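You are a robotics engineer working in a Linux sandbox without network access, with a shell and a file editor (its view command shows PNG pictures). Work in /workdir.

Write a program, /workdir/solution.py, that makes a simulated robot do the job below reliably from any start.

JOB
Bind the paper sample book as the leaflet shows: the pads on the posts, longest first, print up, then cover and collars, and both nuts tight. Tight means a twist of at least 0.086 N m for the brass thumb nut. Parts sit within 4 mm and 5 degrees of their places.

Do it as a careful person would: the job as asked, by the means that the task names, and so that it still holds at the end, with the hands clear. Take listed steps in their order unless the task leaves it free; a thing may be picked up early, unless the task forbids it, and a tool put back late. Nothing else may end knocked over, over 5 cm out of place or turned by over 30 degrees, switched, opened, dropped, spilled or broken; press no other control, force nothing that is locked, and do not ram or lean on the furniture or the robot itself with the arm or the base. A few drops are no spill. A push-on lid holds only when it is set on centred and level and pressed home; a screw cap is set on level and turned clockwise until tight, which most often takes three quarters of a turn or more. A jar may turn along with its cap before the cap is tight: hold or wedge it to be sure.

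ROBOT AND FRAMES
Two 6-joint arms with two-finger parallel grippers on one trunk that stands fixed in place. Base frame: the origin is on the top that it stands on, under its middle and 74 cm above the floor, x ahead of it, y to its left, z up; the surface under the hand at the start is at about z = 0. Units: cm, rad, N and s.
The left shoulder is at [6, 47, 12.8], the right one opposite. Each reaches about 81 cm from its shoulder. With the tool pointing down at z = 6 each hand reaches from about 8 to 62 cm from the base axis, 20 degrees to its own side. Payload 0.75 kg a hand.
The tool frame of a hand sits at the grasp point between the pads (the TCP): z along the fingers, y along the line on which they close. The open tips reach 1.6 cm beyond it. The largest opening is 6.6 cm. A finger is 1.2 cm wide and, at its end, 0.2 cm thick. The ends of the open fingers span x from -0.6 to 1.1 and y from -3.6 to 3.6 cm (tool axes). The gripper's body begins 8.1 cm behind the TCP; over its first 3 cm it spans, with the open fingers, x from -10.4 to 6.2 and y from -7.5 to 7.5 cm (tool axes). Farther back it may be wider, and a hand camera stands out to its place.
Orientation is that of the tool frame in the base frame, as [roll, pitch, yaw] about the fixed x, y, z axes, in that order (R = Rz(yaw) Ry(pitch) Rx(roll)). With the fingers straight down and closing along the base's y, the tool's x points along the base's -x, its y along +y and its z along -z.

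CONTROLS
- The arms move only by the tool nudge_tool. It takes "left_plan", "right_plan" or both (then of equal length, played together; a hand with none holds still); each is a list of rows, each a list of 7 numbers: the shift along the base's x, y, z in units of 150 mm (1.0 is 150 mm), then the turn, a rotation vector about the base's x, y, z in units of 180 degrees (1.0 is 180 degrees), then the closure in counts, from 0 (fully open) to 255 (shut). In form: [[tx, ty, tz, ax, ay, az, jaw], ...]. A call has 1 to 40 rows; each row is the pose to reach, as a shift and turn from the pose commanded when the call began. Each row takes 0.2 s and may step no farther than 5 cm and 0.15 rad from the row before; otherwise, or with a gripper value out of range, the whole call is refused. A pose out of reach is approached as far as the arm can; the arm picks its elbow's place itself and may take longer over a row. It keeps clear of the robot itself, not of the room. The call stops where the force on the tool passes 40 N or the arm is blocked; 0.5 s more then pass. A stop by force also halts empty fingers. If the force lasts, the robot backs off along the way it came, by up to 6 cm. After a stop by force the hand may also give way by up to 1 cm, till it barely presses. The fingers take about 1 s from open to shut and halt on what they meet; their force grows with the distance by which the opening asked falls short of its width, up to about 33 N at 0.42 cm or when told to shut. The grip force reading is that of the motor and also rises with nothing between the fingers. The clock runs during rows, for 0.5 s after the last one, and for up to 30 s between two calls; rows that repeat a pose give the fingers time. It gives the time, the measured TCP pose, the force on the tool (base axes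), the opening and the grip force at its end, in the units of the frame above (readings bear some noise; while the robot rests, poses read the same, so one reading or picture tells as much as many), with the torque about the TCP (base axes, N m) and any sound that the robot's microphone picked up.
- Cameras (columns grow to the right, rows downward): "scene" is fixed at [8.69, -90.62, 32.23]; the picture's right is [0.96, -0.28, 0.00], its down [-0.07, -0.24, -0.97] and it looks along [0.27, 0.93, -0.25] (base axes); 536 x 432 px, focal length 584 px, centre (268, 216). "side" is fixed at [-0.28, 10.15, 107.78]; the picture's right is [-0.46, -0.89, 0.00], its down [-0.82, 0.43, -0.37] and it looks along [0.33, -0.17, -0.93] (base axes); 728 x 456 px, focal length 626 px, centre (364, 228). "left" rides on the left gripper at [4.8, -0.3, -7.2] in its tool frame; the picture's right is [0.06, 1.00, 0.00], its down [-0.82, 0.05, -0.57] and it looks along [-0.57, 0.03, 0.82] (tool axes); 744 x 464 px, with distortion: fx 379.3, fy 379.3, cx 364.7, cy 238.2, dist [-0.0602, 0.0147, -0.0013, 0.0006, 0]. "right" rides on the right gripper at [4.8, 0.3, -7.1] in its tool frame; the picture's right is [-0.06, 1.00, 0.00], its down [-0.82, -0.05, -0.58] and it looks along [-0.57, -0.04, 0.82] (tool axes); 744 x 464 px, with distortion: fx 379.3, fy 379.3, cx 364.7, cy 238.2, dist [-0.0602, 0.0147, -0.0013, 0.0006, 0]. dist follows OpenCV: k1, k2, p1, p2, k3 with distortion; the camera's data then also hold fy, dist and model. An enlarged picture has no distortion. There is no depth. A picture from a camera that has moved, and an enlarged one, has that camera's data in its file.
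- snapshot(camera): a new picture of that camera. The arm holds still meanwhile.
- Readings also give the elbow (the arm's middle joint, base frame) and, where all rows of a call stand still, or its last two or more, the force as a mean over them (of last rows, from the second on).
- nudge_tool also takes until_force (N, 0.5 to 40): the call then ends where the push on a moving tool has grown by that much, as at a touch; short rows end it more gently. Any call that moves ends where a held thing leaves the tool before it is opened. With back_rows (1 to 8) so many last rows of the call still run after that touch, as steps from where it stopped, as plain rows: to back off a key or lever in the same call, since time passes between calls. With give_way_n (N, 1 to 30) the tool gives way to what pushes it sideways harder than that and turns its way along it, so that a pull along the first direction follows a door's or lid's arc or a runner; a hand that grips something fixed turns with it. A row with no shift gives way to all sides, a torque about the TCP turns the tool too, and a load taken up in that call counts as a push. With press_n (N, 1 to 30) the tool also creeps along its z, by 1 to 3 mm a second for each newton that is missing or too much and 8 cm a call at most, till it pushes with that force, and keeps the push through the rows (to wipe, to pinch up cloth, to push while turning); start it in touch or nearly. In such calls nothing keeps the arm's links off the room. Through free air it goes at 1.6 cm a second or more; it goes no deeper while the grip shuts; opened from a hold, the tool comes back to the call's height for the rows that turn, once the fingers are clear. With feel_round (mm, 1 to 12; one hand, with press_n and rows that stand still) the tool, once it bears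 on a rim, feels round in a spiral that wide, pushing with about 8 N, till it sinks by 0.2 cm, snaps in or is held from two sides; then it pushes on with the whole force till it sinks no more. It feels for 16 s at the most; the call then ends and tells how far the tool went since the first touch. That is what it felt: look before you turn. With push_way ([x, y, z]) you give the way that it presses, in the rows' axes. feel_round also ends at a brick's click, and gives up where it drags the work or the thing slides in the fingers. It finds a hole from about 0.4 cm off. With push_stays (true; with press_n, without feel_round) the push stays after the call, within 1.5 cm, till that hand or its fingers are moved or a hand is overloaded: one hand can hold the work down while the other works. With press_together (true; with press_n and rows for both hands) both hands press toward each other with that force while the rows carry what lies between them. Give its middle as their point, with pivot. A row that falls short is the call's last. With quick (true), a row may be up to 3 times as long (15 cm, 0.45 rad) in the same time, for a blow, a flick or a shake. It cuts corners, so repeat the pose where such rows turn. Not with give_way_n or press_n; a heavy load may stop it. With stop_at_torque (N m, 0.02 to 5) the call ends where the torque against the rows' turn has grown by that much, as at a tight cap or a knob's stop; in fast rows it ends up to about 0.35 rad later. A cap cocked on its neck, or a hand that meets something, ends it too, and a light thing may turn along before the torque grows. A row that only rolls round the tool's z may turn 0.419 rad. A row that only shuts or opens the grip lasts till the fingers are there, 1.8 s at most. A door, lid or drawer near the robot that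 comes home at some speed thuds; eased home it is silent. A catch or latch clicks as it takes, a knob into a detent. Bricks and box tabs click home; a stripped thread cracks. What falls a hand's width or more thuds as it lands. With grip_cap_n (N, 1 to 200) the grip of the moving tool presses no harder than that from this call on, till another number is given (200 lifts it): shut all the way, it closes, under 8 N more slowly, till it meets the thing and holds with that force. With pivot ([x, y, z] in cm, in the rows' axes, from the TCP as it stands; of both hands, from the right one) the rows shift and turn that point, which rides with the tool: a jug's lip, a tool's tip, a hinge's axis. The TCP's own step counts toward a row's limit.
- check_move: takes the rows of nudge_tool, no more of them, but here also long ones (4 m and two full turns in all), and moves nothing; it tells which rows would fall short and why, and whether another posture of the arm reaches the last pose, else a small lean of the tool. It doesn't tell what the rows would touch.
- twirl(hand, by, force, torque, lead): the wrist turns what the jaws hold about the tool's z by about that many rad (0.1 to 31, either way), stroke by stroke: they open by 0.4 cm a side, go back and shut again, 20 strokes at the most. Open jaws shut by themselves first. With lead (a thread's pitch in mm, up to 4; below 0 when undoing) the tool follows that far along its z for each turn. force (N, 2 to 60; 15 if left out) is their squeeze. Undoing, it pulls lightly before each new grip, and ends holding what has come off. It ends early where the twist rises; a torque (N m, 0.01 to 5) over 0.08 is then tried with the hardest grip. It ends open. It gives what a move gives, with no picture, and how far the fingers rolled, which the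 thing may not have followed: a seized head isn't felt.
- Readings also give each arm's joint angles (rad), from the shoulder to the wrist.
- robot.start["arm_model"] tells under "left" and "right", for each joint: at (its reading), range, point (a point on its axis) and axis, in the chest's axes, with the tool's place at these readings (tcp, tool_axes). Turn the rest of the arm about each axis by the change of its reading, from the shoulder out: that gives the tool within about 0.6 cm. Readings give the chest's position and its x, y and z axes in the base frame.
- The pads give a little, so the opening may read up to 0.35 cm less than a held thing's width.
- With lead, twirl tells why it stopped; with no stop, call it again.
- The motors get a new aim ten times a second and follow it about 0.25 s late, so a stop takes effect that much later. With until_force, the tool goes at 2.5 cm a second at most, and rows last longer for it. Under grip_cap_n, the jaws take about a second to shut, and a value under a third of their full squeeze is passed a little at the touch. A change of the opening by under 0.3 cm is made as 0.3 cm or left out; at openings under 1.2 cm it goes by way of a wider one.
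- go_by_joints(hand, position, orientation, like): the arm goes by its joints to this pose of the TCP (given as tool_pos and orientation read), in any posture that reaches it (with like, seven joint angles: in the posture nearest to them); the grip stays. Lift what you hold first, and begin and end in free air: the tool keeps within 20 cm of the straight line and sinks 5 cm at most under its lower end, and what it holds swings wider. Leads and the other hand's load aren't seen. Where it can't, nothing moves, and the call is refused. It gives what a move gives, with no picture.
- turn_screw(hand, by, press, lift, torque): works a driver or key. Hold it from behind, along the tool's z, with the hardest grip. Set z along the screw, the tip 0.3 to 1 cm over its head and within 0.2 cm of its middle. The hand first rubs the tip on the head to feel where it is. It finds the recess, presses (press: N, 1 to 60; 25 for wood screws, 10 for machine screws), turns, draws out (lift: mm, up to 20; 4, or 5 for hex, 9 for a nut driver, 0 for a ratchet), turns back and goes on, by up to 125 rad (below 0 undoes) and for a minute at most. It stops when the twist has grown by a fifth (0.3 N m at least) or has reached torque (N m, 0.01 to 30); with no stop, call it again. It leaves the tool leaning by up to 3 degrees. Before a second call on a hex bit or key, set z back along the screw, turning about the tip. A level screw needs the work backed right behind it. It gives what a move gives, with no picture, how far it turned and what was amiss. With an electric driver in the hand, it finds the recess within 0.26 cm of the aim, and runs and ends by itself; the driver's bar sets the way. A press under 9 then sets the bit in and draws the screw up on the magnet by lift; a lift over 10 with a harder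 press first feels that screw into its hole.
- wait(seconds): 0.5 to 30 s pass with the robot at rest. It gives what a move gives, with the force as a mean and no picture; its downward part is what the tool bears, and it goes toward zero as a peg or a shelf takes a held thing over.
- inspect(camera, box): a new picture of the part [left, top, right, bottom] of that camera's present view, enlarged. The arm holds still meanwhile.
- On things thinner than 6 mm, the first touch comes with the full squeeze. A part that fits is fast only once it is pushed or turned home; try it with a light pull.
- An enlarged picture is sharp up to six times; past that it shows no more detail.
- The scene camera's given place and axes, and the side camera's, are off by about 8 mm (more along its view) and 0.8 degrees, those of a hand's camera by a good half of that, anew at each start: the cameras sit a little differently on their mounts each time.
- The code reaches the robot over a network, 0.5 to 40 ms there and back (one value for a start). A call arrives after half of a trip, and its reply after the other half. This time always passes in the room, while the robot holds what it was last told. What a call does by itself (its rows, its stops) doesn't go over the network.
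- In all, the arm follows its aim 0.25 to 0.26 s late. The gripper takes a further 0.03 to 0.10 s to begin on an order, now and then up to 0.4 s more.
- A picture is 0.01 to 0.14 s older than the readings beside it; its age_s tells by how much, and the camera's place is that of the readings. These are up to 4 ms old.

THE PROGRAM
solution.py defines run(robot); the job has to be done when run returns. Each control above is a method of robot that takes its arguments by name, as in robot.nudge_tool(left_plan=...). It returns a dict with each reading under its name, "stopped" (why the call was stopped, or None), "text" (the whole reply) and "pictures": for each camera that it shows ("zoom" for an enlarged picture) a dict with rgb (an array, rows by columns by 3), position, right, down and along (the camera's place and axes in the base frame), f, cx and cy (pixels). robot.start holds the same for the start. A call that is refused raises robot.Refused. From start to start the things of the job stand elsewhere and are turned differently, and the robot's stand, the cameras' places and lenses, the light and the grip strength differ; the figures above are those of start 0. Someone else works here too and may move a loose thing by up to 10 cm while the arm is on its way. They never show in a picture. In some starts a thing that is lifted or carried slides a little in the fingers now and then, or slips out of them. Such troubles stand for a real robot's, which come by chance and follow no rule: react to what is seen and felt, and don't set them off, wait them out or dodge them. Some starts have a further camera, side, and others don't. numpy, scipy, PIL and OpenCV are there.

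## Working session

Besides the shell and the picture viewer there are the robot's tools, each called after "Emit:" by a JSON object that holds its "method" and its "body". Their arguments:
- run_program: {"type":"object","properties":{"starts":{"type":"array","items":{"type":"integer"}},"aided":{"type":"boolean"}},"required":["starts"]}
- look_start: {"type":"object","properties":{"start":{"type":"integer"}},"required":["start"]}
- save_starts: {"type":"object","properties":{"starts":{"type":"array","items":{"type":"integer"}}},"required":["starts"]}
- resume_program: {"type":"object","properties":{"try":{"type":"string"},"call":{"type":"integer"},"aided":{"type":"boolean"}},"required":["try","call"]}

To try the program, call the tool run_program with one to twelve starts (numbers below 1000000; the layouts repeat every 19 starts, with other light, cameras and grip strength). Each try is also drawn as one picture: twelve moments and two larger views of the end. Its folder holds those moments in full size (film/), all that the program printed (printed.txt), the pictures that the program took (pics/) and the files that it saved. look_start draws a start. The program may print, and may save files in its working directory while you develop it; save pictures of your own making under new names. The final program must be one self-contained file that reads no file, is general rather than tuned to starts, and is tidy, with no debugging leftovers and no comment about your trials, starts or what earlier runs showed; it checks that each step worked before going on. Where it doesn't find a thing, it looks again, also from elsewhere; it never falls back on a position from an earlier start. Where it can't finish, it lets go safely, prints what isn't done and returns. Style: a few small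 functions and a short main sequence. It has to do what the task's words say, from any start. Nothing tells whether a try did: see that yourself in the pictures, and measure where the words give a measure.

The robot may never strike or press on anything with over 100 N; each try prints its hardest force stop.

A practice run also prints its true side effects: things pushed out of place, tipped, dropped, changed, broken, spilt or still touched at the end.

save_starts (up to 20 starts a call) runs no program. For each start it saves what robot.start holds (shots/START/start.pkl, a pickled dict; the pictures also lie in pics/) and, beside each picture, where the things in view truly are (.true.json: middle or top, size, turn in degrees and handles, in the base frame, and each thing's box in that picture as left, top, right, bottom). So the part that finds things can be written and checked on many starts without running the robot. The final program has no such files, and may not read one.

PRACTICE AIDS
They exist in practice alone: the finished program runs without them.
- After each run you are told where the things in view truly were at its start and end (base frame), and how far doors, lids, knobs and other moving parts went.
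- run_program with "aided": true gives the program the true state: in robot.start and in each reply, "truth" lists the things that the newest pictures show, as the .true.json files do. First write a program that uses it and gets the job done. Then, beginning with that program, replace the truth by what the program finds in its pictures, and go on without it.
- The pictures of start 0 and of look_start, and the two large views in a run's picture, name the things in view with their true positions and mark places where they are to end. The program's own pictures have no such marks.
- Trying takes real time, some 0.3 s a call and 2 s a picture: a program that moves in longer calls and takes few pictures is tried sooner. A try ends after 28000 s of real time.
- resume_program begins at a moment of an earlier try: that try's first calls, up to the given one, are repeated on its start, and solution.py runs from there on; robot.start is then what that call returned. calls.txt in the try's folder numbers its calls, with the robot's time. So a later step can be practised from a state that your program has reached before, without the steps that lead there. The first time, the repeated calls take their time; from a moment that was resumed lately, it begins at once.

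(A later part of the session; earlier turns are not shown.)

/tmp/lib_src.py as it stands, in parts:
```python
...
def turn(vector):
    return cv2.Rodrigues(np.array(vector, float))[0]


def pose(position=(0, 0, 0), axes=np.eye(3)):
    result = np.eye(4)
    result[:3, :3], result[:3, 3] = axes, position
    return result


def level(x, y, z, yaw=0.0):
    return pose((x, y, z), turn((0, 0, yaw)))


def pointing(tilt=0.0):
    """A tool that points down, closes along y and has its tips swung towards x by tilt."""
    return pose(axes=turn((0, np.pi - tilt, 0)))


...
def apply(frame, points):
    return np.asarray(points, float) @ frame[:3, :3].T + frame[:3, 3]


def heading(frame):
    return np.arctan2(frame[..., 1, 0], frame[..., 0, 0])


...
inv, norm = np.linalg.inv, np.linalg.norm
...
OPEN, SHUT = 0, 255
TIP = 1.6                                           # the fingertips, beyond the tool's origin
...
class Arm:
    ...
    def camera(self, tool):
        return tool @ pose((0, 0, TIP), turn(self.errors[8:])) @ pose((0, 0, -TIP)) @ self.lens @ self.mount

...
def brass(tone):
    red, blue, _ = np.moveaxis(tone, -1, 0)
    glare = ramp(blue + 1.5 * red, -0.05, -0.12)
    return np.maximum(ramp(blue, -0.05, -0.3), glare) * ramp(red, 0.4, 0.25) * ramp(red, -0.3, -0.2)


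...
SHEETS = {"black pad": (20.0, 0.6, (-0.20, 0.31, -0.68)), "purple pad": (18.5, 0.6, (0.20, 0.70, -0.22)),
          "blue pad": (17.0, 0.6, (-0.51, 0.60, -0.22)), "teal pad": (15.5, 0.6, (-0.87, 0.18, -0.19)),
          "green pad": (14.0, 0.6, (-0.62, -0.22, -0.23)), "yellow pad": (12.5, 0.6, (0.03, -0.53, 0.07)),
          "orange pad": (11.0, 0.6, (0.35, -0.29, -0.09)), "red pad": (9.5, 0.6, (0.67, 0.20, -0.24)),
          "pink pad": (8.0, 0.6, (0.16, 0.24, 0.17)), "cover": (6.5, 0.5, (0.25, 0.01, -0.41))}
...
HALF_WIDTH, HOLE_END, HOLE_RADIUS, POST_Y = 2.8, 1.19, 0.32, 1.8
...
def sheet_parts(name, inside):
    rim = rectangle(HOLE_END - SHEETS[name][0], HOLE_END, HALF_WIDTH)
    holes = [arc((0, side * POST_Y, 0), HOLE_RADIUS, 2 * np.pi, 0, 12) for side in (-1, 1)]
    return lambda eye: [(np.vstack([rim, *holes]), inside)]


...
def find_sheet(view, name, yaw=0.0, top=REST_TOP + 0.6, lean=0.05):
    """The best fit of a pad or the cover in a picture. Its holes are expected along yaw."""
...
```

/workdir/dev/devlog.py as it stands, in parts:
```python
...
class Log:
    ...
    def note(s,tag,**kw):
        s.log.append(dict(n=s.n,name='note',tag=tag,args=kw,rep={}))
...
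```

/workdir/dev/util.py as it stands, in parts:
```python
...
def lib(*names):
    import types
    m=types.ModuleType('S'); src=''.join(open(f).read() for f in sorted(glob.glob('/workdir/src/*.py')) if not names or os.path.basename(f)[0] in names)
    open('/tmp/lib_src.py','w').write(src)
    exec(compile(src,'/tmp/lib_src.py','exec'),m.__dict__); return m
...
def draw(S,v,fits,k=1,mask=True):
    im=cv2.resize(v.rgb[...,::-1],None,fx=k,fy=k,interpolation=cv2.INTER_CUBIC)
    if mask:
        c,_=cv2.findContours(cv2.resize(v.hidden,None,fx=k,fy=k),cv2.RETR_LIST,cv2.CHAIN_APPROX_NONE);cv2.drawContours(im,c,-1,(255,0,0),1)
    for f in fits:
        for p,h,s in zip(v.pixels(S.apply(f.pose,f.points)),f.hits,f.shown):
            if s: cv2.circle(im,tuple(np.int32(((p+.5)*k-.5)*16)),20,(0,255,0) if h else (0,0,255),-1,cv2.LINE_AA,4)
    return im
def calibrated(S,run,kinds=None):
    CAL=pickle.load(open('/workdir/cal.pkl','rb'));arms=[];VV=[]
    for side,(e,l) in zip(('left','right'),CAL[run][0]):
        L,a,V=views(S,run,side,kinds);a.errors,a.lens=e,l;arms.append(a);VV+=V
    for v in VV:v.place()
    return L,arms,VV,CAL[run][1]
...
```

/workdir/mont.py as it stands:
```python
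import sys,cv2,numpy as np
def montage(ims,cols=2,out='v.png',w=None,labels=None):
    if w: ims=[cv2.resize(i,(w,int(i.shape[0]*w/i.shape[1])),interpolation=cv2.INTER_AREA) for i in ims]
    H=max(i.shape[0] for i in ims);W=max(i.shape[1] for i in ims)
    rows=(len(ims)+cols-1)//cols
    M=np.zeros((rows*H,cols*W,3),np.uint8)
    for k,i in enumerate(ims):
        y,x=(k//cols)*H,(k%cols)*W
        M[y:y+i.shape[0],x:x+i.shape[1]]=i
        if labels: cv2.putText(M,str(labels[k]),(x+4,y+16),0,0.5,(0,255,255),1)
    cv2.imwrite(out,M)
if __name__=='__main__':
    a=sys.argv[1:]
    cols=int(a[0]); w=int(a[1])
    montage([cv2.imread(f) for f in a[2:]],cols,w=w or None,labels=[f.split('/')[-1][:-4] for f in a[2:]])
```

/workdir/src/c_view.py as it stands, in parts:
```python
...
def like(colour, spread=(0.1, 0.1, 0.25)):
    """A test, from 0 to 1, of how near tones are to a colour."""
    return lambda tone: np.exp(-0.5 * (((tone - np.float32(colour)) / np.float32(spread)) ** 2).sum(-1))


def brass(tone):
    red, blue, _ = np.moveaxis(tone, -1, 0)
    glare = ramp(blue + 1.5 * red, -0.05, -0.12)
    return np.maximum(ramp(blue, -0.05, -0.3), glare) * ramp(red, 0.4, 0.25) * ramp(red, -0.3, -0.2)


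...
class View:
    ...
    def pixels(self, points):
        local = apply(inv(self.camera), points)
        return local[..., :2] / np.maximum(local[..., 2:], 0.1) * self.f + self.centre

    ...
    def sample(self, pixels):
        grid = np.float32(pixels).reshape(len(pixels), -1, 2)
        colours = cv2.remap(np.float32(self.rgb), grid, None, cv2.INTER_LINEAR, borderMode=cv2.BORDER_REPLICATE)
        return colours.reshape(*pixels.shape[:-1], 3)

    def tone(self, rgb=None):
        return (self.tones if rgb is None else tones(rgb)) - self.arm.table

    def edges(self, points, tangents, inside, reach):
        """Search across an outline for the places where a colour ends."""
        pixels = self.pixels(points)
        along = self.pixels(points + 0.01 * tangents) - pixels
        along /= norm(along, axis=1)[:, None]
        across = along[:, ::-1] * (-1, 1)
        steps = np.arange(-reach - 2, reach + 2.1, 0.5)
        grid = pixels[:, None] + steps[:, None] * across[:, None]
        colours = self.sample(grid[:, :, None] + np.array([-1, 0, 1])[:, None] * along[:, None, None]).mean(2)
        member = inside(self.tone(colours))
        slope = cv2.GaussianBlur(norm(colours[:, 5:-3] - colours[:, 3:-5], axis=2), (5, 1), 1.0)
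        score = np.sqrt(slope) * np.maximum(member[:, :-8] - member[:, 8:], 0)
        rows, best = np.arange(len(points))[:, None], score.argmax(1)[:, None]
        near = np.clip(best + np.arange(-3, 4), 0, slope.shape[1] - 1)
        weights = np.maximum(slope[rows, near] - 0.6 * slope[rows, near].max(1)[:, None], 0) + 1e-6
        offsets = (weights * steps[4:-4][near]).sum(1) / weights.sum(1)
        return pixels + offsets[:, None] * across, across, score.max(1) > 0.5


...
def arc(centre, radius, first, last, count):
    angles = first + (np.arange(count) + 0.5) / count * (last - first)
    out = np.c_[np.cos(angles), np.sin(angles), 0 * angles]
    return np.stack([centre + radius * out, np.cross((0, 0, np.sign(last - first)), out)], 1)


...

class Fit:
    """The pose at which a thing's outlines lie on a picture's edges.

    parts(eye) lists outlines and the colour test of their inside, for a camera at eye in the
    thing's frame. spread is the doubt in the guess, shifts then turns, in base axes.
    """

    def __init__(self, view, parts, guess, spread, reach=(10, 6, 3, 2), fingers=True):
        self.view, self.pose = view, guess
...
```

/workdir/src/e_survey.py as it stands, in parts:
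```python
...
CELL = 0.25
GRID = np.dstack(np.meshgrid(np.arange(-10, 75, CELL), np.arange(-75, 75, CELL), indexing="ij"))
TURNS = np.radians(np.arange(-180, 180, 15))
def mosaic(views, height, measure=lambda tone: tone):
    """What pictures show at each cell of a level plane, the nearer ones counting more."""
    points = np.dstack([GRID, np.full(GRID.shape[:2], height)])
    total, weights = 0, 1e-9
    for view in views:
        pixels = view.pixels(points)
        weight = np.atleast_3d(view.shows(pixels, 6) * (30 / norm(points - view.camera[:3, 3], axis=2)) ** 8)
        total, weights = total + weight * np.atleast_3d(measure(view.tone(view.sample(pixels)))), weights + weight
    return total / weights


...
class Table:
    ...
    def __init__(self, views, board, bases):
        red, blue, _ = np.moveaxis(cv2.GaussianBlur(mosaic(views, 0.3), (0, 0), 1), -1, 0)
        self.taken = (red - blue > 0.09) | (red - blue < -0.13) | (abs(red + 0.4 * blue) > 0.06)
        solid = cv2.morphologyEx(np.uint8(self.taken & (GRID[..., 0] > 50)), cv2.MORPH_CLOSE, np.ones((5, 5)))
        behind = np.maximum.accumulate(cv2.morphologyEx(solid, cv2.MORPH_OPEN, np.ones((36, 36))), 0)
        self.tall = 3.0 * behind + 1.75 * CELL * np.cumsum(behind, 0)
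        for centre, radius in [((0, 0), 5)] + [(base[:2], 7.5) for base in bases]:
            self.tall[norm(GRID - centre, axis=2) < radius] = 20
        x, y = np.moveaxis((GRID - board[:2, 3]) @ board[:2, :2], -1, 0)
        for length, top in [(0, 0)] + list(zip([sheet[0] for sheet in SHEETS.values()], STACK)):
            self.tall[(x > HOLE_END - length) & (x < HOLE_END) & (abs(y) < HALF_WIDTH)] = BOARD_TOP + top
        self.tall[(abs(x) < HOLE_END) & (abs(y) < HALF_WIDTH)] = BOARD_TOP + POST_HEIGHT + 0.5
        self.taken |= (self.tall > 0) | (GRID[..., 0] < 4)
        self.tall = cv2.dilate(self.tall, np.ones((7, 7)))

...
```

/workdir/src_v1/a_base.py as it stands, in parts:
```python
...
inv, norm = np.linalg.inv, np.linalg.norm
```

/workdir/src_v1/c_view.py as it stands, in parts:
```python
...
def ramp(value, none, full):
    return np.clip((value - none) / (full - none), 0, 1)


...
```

```bash
cd /workdir && cat > src/f_parts.py <<'EOF'


# ---------------------------------------------------------------- the parts

TILTS = np.radians([0, 12, 24])


class Sheet:
    """A pad or the cover. It is gripped by its long edges, just behind the holes."""

    width, jaw, zoom, stand_off, upright = 2 * HALF_WIDTH, OPEN, 1, (-4, 0, 0), True

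    def __init__(self, name, place):
        self.name, self.place = name, place
        self.length, self.foot, self.colour = SHEETS[name]
        self.points = np.array([(x, y, -self.foot) for x in HOLE_END - np.linspace(0, self.length, 13)
                                for y in (-HALF_WIDTH, 0, HALF_WIDTH)])

    def alike(self, frames):
        return np.array(frames)

    def grasp(self, tilt):
        return pose((-2, 0, -self.foot - 0.1)) @ pointing(tilt) @ pose((0, 0, -TIP))

    def ways(self):
        """The tool's pose on the part when it is taken and when it is left, and whether that fits the posts."""
        return [(self.grasp(tilt), self.grasp(tilt), True) for tilt in TILTS]

    def find(self, views):
        fits = [fit for fit in (find_sheet(view, self.name) for view in views) if fit]
        return max(fits, key=lambda fit: fit.hits.sum() * fit.share).pose if fits else None

    def fit(self, view, guess, held=False):
        spots = apply(guess, [(x, y, 0) for x in np.linspace(-2, 0.5, 6) for y in np.linspace(-1, 1, 6)])
        colour = view.colour(spots)
        scale = view.f / norm(guess[:3, 3] - view.camera[:3, 3])
        fit = Fit(view, sheet_parts(self.name, like(colour, (0.1, 0.1, 0.2))), guess, [1, 1, 1, 0.04, 0.08, 0.1],
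                  np.int32(np.maximum(scale * np.array([0.8, 0.4, 0.2, 0.1, 0.05, 0]), 3)), not held)
        good = like(self.colour, (0.09, 0.1, 0.5))(colour) > 0.1 and fit.share > 0.6 and fit.hits[72:].sum() > 8
        return fit if good else None


class Round:
    """A collar or a nut. Its frame is level and lies at its middle."""

    width, jaw, zoom, stand_off, upright = 1.5, 150, 3, (1, 0, 1.8), True

    def __init__(self):
        self.place, self.misses = None, []
        self.points = arc((0, 0, -self.foot), 0.75, 0, 2 * np.pi, 8)[:, 0]

    def alike(self, frames):
        return np.array([frame @ level(0, 0, 0, yaw) for frame in frames for yaw in TURNS])

    def grasp(self, tilt):
        depth = (self.foot - 0.5 * abs(np.sin(tilt))) / np.cos(tilt)
        return pointing(tilt) @ pose((-0.2, 0, depth - TIP))

    def peaks(self, views, height):
        """The places that most look like this kind of part, the best first."""
        radius = CELL * np.hypot(*np.mgrid[-8:9, -8:9])
        inner, outer = radius < 0.7, abs(radius - self.halo) < 0.25
        score = cv2.filter2D(mosaic(views, height, self.metal), -1, inner / inner.sum() - outer / outer.sum())
        tops = (score == cv2.dilate(score, np.ones((7, 7)))) & (score > 0.3)
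        return GRID[tops][np.argsort(-score[tops])]

    def find(self, views):
        for place in self.peaks(views, 1.5 * self.foot):
            if all(norm(place - other) > 1.5 for other in self.misses):
                return level(*place, self.foot)


class Collar(Round):
    name, foot, halo, metal = "collar", 0.3, 1.25, staticmethod(steel)

    def ways(self):
        return [(self.grasp(tilt), self.grasp(tilt), True) for tilt in TILTS]

    def fit(self, view, guess, held=False):
        ring = np.vstack([arc((0, 0, self.foot), 0.75, 0, 2 * np.pi, 48), arc((0, 0, self.foot), 0.28, 2 * np.pi, 0, 24)])
        inside = like(view.colour(apply(guess, arc((0, 0, self.foot), 0.5, 0, 2 * np.pi, 24)[:, 0])), (0.05, 0.06, 0.2))
        fit = round_fit(view, lambda eye: [(ring, inside)], guess, held)
        return fit if fit.share > 0.7 and fit.hits[48:].sum() > 10 else None


class Nut(Round):
    name, foot, halo, metal = "nut", 0.6, 1.55, staticmethod(brass)
    RINGS = [(0.69, 0.6), (0.75, 0.54), (0.75, -0.35), (0.7, -0.4), (0.575, -0.6)]

    def fit(self, view, guess, held=False, attitude=np.eye(3)):
        points = np.vstack([arc((0, 0, z), radius, 0, 2 * np.pi, 60)[:, 0] for radius, z in self.RINGS]) @ attitude.T
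        return round_fit(view, lambda eye: [(silhouette(eye, points), brass)], guess, held, 0.3 * (attitude[2, 2] < 0.5))


def round_fit(view, parts, guess, held, yaw=0):
    scale = view.f / norm(guess[:3, 3] - view.camera[:3, 3])
    lean = 0.03 if held else 1e-3
    return Fit(view, parts, guess, [0.5, 0.5, 0.5, lean, lean, yaw + 1e-3],
               np.int32(np.maximum(scale * np.array([0.4, 0.25, 0.15, 0.08, 0.04, 0]), 3)), not held)
EOF
python - <<'EOF'
p='/workdir/src/c_view.py';s=open(p).read()
s=s.replace('''    def edges(self''','''    def colour(self, points):
        return np.median(self.tone(self.sample(self.pixels(points)[None]))[0], 0)

    def edges(self''')
s=s.replace('''class Fit:''','''def silhouette(eye, points, count=60):
    """The outline of the hull of points near the origin, as an eye sees it."""
    back = eye / norm(eye)
    right = np.cross((0.6, 0.8, 0), back)
    flat = points @ np.array([right, np.cross(back, right)]).T / ((eye - points) @ back)[:, None]
    hull = cv2.convexHull(np.float32(1000 * flat), returnPoints=False)[:, 0]
    hull = np.r_[hull, hull[0]]
    way = np.r_[0, np.cumsum(norm(np.diff(flat[hull], axis=0), axis=1))]
    index, part = np.divmod(np.interp((np.arange(count) + 0.5) / count * way[-1], way, np.arange(len(way))), 1)
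    start, end = points[hull[np.int32(index)]], points[hull[np.int32(index) + 1]]
    return np.stack([start + part[:, None] * (end - start), (end - start) / norm(end - start, axis=1)[:, None]], 1)


class Fit:''')
open(p,'w').write(s)
p='/workdir/src/e_survey.py';s=open(p).read()
s=s.replace('''    """What pictures show at each cell of a level plane, the nearer ones counting more."""''','''    """What pictures show at each cell of a level plane, the nearer ones counting more. 0 where none does."""''')
s=s.replace("    return total / weights\n","    return np.squeeze(total / weights)\n")
s=s.replace("        self.taken = (red - blue > 0.09) | (red - blue < -0.13) | (abs(red + 0.4 * blue) > 0.06)","        self.taken = (red - blue > 0.09) | (red - blue < -0.13) | (abs(red + 0.4 * blue) > 0.06) | (red == 0)")
open(p,'w').write(s)
EOF
cat > an29.py <<'EOF'
import sys,time;sys.path.insert(0,'dev')
from util import *
S=lib();ims=[];lab=[]
for run in ['runs/008_start0','runs/008_start2']+['runs/009_start%d'%s for s in (20,22,23,25,26,27,32,33,35,37)]:
    L,arms,V,pl=calibrated(S,run,['survey','smallzoom'])
    for v in V:
        if v.note['what']!='smallzoom':continue
        t=v.note['truth'];c0=np.array(t['centre']);p=S.Nut() if 'nut' in t['name'] else S.Collar()
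        pk=p.peaks([v],1.5*p.foot)
        if len(pk)==0: print('nopeak',run,t['name']);continue
        g=S.level(*pk[0],p.foot)
        if p.name=='collar':
            f=p.fit(v,g)
            if f is None: print(run,'collar none',pk[0]-c0[:2]);continue
            if f.share<.9 or abs(f.pose[2,3]-c0[2])>.2: print(run[-2:],'collar %.2f'%f.share,f.pose[:3,3]-c0)
            continue
        f=p.fit(v,g)
        fl=[p.fit(v,g@S.level(0,0,.15,y),attitude=S.turn((0,-np.pi/2,0))) for y in S.TURNS[::3]]
        b=max(fl,key=lambda f:f.share)
        pts=S.apply(f.pose,[[(x,y,.6) for x in np.linspace(-.4,.4,33)] for y in np.linspace(-.4,.4,33)])
        im=v.tone(v.sample(v.pixels(pts)))[...,2];rough=(cv2.GaussianBlur(im,(0,0),1)-cv2.GaussianBlur(im,(0,0),3)).std()
        print(run[-2:],'nut',t['tilt'],'%.2f'%f.share,f.pose[:3,3]-c0,'lying',np.round([x.share for x in fl],2),np.degrees(S.heading(b.pose)).round(),'rough %.4f'%rough)
        best=f if f.share>=b.share else b
        if t['tilt'] or f.share<.9:
            c=np.int32(np.clip(v.pixels(best.pose[:3,3]),80,v.size-80))*2;ims.append(draw(S,v,[best],2)[c[1]-160:c[1]+160,c[0]-160:c[0]+160])
montage(ims,5)
EOF
python an29.py
```

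```text
t0 nut 0 0.75 [ 0.192 -0.074 -0.029] lying [0.48 0.45 0.28 0.45 0.42 0.5  0.35 0.42] 34.0 rough 0.0028
t0 nut 0 0.95 [ 0.169 -0.03   0.31 ] lying [0.35 0.4  0.32 0.27 0.48 0.48 0.35 0.37] 5.0 rough 0.0022
t2 nut 0 0.53 [ 0.494 -0.494 -0.969] lying [0.47 0.38 0.4  0.43 0.52 0.42 0.4  0.37] -1.0 rough 0.0040
t2 nut 90 0.38 [ 0.132 -0.127  0.025] lying [0.7  0.3  0.47 0.97 0.98 0.33 0.73 0.25] -3.0 rough 0.0247
20 nut 0 0.53 [ 0.607  0.438 -0.257] lying [0.55 0.37 0.4  0.5  0.53 0.53 0.37 0.35] -176.0 rough 0.0055
20 nut 0 0.92 [1.032 0.397 0.195] lying [0.43 0.35 0.27 0.38 0.48 0.45 0.33 0.35] -5.0 rough 0.0023
22 nut 0 1.00 [-0.479 -0.264  0.274] lying [0.48 0.32 0.28 0.52 0.53 0.33 0.33 0.48] -17.0 rough 0.0039
22 nut 0 0.85 [-0.298 -0.146  0.244] lying [0.52 0.38 0.3  0.48 0.48 0.47 0.43 0.28] 180.0 rough 0.0031
23 nut 0 0.92 [0.088 0.037 0.288] lying [0.5  0.38 0.33 0.52 0.52 0.47 0.33 0.42] -34.0 rough 0.0028
23 nut 0 0.90 [0.085 0.015 0.25 ] lying [0.5  0.48 0.35 0.33 0.47 0.48 0.38 0.3 ] -177.0 rough 0.0023
23 collar 1.00 [-0.003  0.109  0.249]
25 nut 0 0.97 [0.131 0.106 0.17 ] lying [0.53 0.37 0.4  0.53 0.65 0.37 0.33 0.5 ] -14.0 rough 0.0022
25 nut 0 0.93 [0.202 0.066 0.149] lying [0.42 0.4  0.35 0.22 0.43 0.45 0.38 0.3 ] 35.0 rough 0.0030
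26 collar 1.00 [-0.17  -0.178  0.229]
26 nut 0 0.53 [ 0.113  0.034 -0.603] lying [0.42 0.42 0.43 0.45 0.52 0.38 0.42 0.42] -1.0 rough 0.0033
26 nut 0 0.47 [ 0.126 -0.132 -0.43 ] lying [0.38 0.45 0.42 0.43 0.43 0.47 0.4  0.43] 35.0 rough 0.0031
27 collar 1.00 [0.351 0.373 0.289]
27 nut 0 0.53 [ 0.715  0.37  -1.096] lying [0.53 0.45 0.37 0.47 0.47 0.5  0.28 0.42] -180.0 rough 0.0024
27 nut 0 0.90 [0.266 0.332 0.311] lying [0.52 0.53 0.33 0.53 0.53 0.45 0.48 0.35] -152.0 rough 0.0026
runs/009_start32 collar none [-1.9  -6.35]
32 collar 1.00 [ 0.077 -0.078  0.346]
32 nut 0 0.52 [ 0.572  0.128 -1.407] lying [0.52 0.42 0.37 0.43 0.43 0.52 0.4  0.35] 177.0 rough 0.0045
32 nut 0 0.42 [ 0.318  0.171 -0.622] lying [0.42 0.48 0.45 0.4  0.48 0.5  0.43 0.45] 45.0 rough 0.0044
33 nut 180 0.50 [ 0.17   0.141 -1.152] lying [0.33 0.48 0.45 0.38 0.42 0.5  0.43 0.48] 39.0 rough 0.0342
33 nut 0 0.53 [ 0.123  0.111 -0.827] lying [0.5  0.47 0.42 0.47 0.47 0.45 0.45 0.35] -170.0 rough 0.0042
35 nut 0 0.50 [ 0.339  0.26  -0.815] lying [0.48 0.43 0.25 0.45 0.43 0.48 0.38 0.37] -180.0 rough 0.0048
35 nut 0 0.92 [0.005 0.235 0.32 ] lying [0.55 0.47 0.38 0.48 0.5  0.35 0.32 0.37] 179.0 rough 0.0048
37 nut 0 0.53 [ 0.467 -0.479 -0.845] lying [0.47 0.38 0.48 0.48 0.45 0.3  0.33 0.47] -69.0 rough 0.0019
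37 nut 0 0.87 [-0.275 -0.2    0.315] lying [0.55 0.4  0.45 0.33 0.48 0.52 0.4  0.42] -174.0 rough 0.0030
37 collar 1.00 [-0.069 -0.476  0.229]
```

View /workdir/v.png

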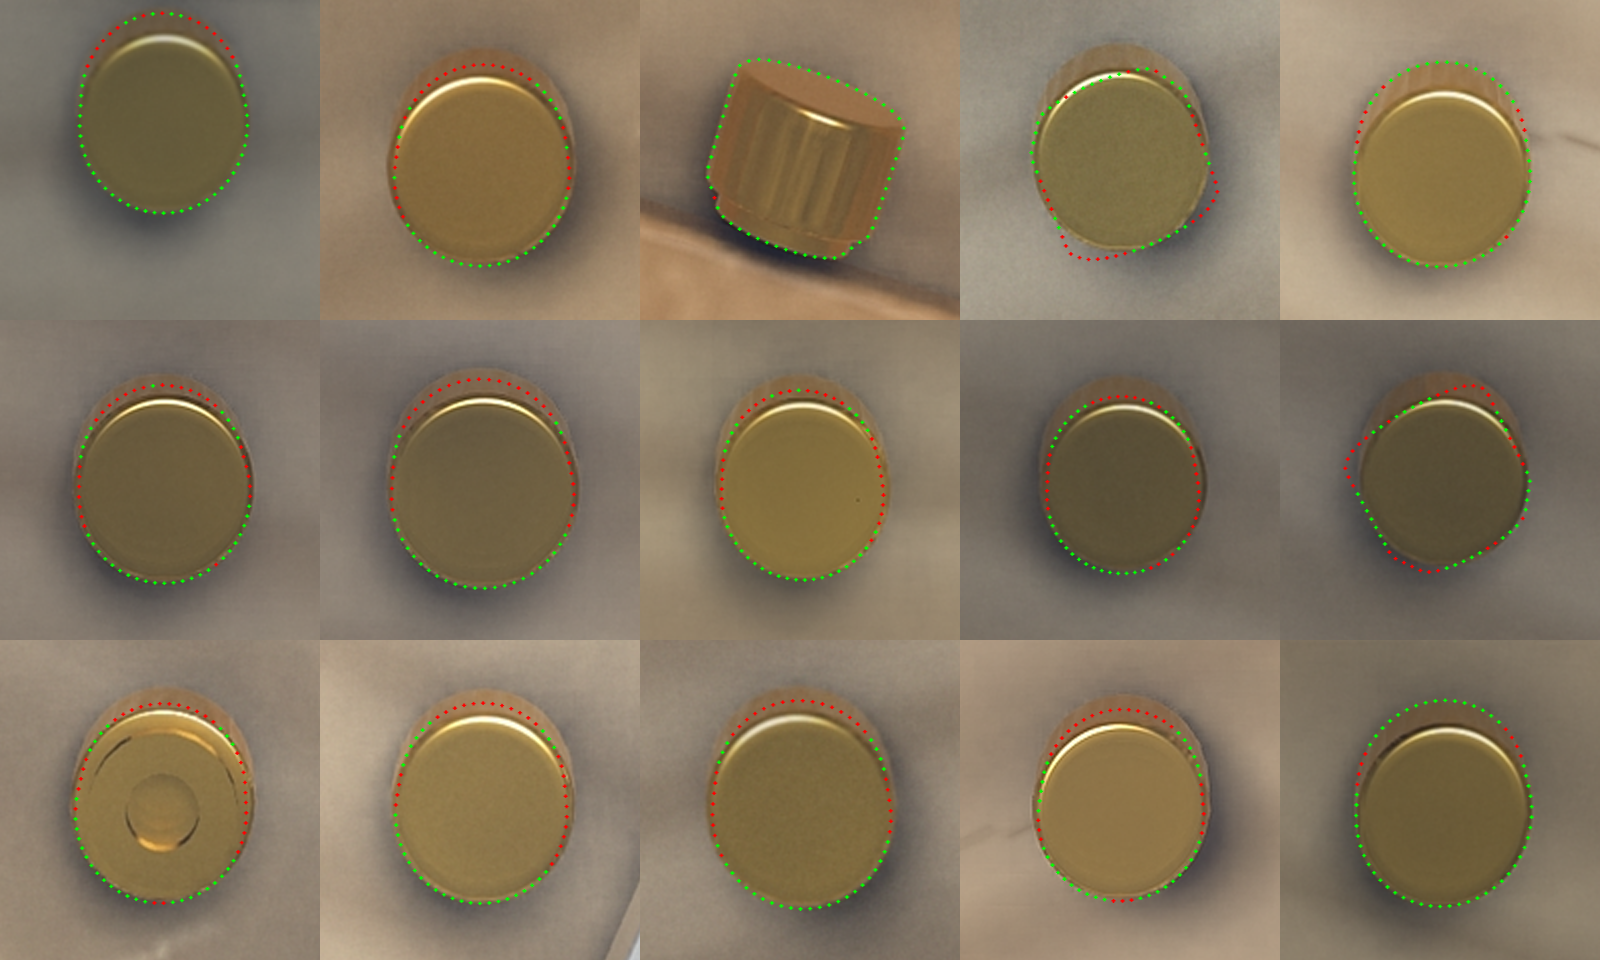

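```bash
cd /workdir && cat > an30.py <<'EOF'
import sys,time;sys.path.insert(0,'dev')
from util import *
S=lib();ims=[];lab=[]
for run in ['runs/008_start2']+['runs/009_start%d'%s for s in (20,25,26,32,33)]:
    L,arms,V,pl=calibrated(S,run,['survey','smallzoom'])
    for v in V:
        if v.note['what']!='smallzoom' or 'nut' not in v.note['truth']['name']:continue
        p=S.Nut();pk=p.peaks([v],.9);c=np.int32(np.clip(v.pixels(np.r_[pk[0],.9]),80,v.size-80))
        t=v.tone()[c[1]-80:c[1]+80,c[0]-80:c[0]+80];r,b,l=np.moveaxis(t,-1,0)
        ims.append(np.vstack([np.uint8(np.clip(m,0,1)*255)[...,None].repeat(3,2) for m in ((r-b)/.6+.2,S.brass(t),l+.6)]))
montage(ims,12)
EOF
python an30.py
```

```text
(no output)
```

View /workdir/v.png

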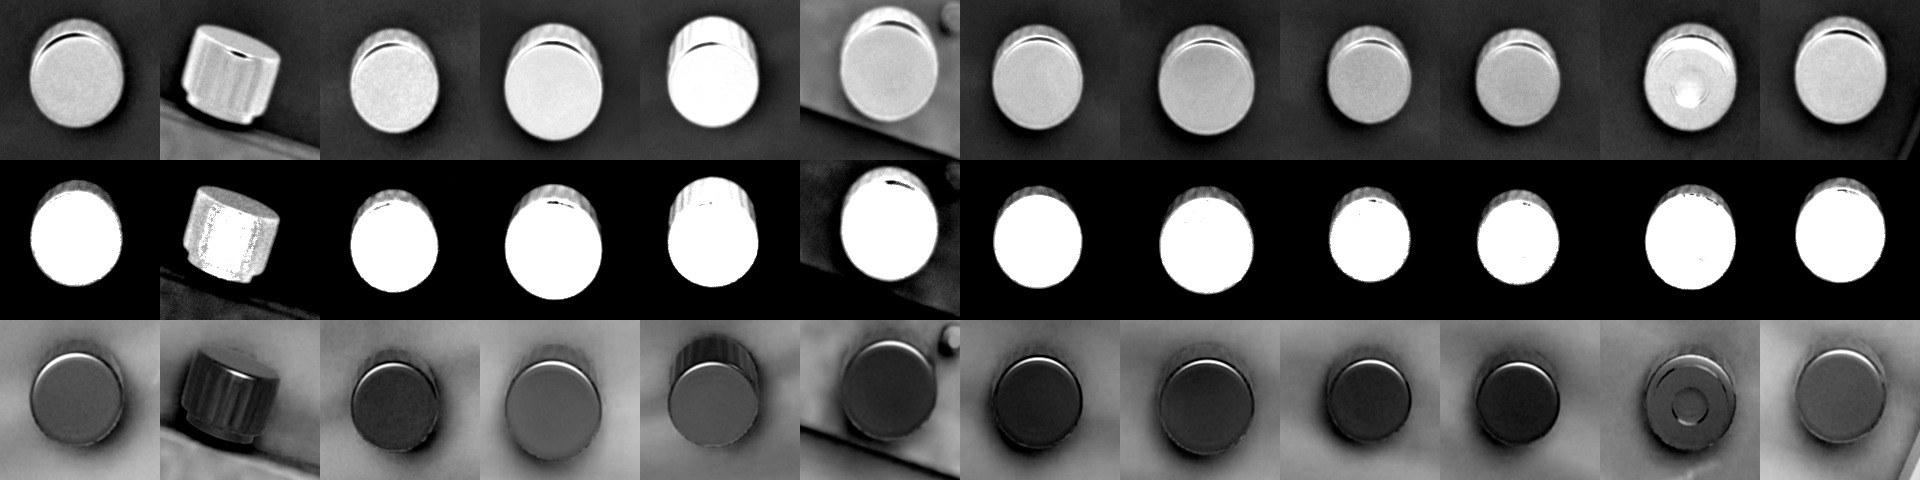

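```bash
cd /workdir && python - <<'EOF'
p='/workdir/src/f_parts.py';s=open(p).read()
s=s.replace('''        return round_fit(view, lambda eye: [(silhouette(eye, points), brass)], guess''','''        around = view.colour(apply(guess, silhouette(apply(inv(guess), view.camera[:3, 3]), points * 1.4)[:, 0]))
        inside = warmer(max(around[0] - around[1], -0.02))
        return round_fit(view, lambda eye: [(silhouette(eye, points), inside)], guess''')
open(p,'w').write(s)
p='/workdir/src/c_view.py';s=open(p).read()
s=s.replace('''def brass(tone):
    red, blue, _ = np.moveaxis(tone, -1, 0)
    glare = ramp(blue + 1.5 * red, -0.05, -0.12)
    return np.maximum(ramp(blue, -0.05, -0.3), glare) * ramp(red, 0.4, 0.25) * ramp(red, -0.3, -0.2)
''','''def glare(tone):
    """Brass that mirrors a lamp."""
    return ramp(tone[..., 1] + 1.5 * tone[..., 0], -0.04, -0.1)


def brass(tone):
    red, blue, _ = np.moveaxis(tone, -1, 0)
    return np.maximum(ramp(blue, -0.05, -0.3), glare(tone)) * ramp(red, 0.4, 0.25) * ramp(red, -0.3, -0.2)


def warmer(warmth):
    """A test for brass, whatever it mirrors, against a ground of a given warmth."""
    return lambda tone: np.maximum(ramp(tone[..., 0] - tone[..., 1] - warmth, 0.03, 0.18), glare(tone))
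''')
open(p,'w').write(s)
EOF
sed -i 's/if t\[.tilt.\] or f.share<.9:/if t["tilt"] or f.share<.85:/' an29.py; python an29.py | grep nut
```

```text
t0 nut 0 0.95 [ 0.07  -0.074  0.388] lying [0.35 0.35 0.3  0.34 0.37 0.3  0.3  0.38] 135.0 rough 0.0027
t0 nut 0 1.00 [ 0.158 -0.035  0.337] lying [0.48 0.38 0.28 0.28 0.52 0.4  0.32 0.33] 13.0 rough 0.0022
t2 nut 0 0.95 [ 0.143 -0.357  0.312] lying [0.37 0.27 0.38 0.4  0.43 0.35 0.35 0.37] -5.0 rough 0.0037
t2 nut 90 0.38 [ 0.054 -0.143  0.207] lying [0.63 0.3  0.47 0.3  1.   0.22 0.58 0.25] -2.0 rough 0.0249
20 nut 0 1.00 [0.444 0.482 0.281] lying [0.42 0.4  0.38 0.4  0.45 0.27 0.25 0.33] -6.0 rough 0.0053
20 nut 0 0.97 [1.03  0.397 0.2  ] lying [0.4  0.28 0.35 0.25 0.42 0.33 0.32 0.32] -0.0 rough 0.0023
22 nut 0 1.00 [-0.482 -0.262  0.282] lying [0.48 0.25 0.28 0.55 0.57 0.3  0.3  0.52] -18.0 rough 0.0039
22 nut 0 1.00 [-0.302 -0.148  0.259] lying [0.4  0.33 0.32 0.4  0.42 0.43 0.35 0.25] 36.0 rough 0.0031
23 nut 0 0.98 [0.084 0.038 0.299] lying [0.42 0.42 0.35 0.25 0.52 0.28 0.3  0.28] -4.0 rough 0.0028
23 nut 0 0.98 [0.083 0.013 0.258] lying [0.42 0.45 0.28 0.25 0.53 0.43 0.37 0.35] 12.0 rough 0.0023
25 nut 0 1.00 [0.127 0.106 0.177] lying [0.58 0.32 0.35 0.47 0.62 0.32 0.35 0.47] -15.0 rough 0.0022
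25 nut 0 0.98 [0.201 0.066 0.154] lying [0.4  0.35 0.22 0.3  0.43 0.38 0.32 0.35] 11.0 rough 0.0030
26 nut 0 0.98 [-0.132 -0.039  0.339] lying [0.32 0.32 0.3  0.37 0.38 0.43 0.38 0.32] 36.0 rough 0.0031
26 nut 0 1.00 [-0.127 -0.178  0.405] lying [0.4  0.28 0.27 0.23 0.43 0.37 0.38 0.32] 5.0 rough 0.0033
27 nut 0 0.98 [0.295 0.338 0.335] lying [0.43 0.23 0.27 0.23 0.43 0.35 0.35 0.33] -177.0 rough 0.0025
27 nut 0 0.98 [0.257 0.328 0.342] lying [0.47 0.42 0.18 0.33 0.52 0.4  0.35 0.3 ] 9.0 rough 0.0026
32 nut 0 0.98 [-0.02 -0.05  0.47] lying [0.4  0.4  0.28 0.32 0.48 0.53 0.32 0.28] 35.0 rough 0.0042
32 nut 0 0.97 [0.005 0.061 0.428] lying [0.38 0.38 0.3  0.37 0.48 0.43 0.33 0.3 ] 10.0 rough 0.0039
33 nut 180 1.00 [-0.17   0.025  0.125] lying [0.38 0.42 0.27 0.37 0.42 0.4  0.3  0.27] -150.0 rough 0.0322
33 nut 0 0.98 [-0.196  0.012  0.392] lying [0.43 0.33 0.37 0.35 0.32 0.33 0.37 0.33] -167.0 rough 0.0039
35 nut 0 1.00 [0.028 0.332 0.272] lying [0.37 0.38 0.38 0.4  0.35 0.32 0.28 0.33] -33.0 rough 0.0047
35 nut 0 1.00 [0.    0.238 0.338] lying [0.38 0.3  0.38 0.42 0.38 0.43 0.28 0.32] 43.0 rough 0.0048
37 nut 0 0.98 [ 0.13  -0.314  0.339] lying [0.37 0.3  0.38 0.45 0.42 0.37 0.3  0.37] -42.0 rough 0.0019
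37 nut 0 0.98 [-0.274 -0.2    0.316] lying [0.35 0.38 0.28 0.35 0.48 0.4  0.42 0.28] 9.0 rough 0.0030
```

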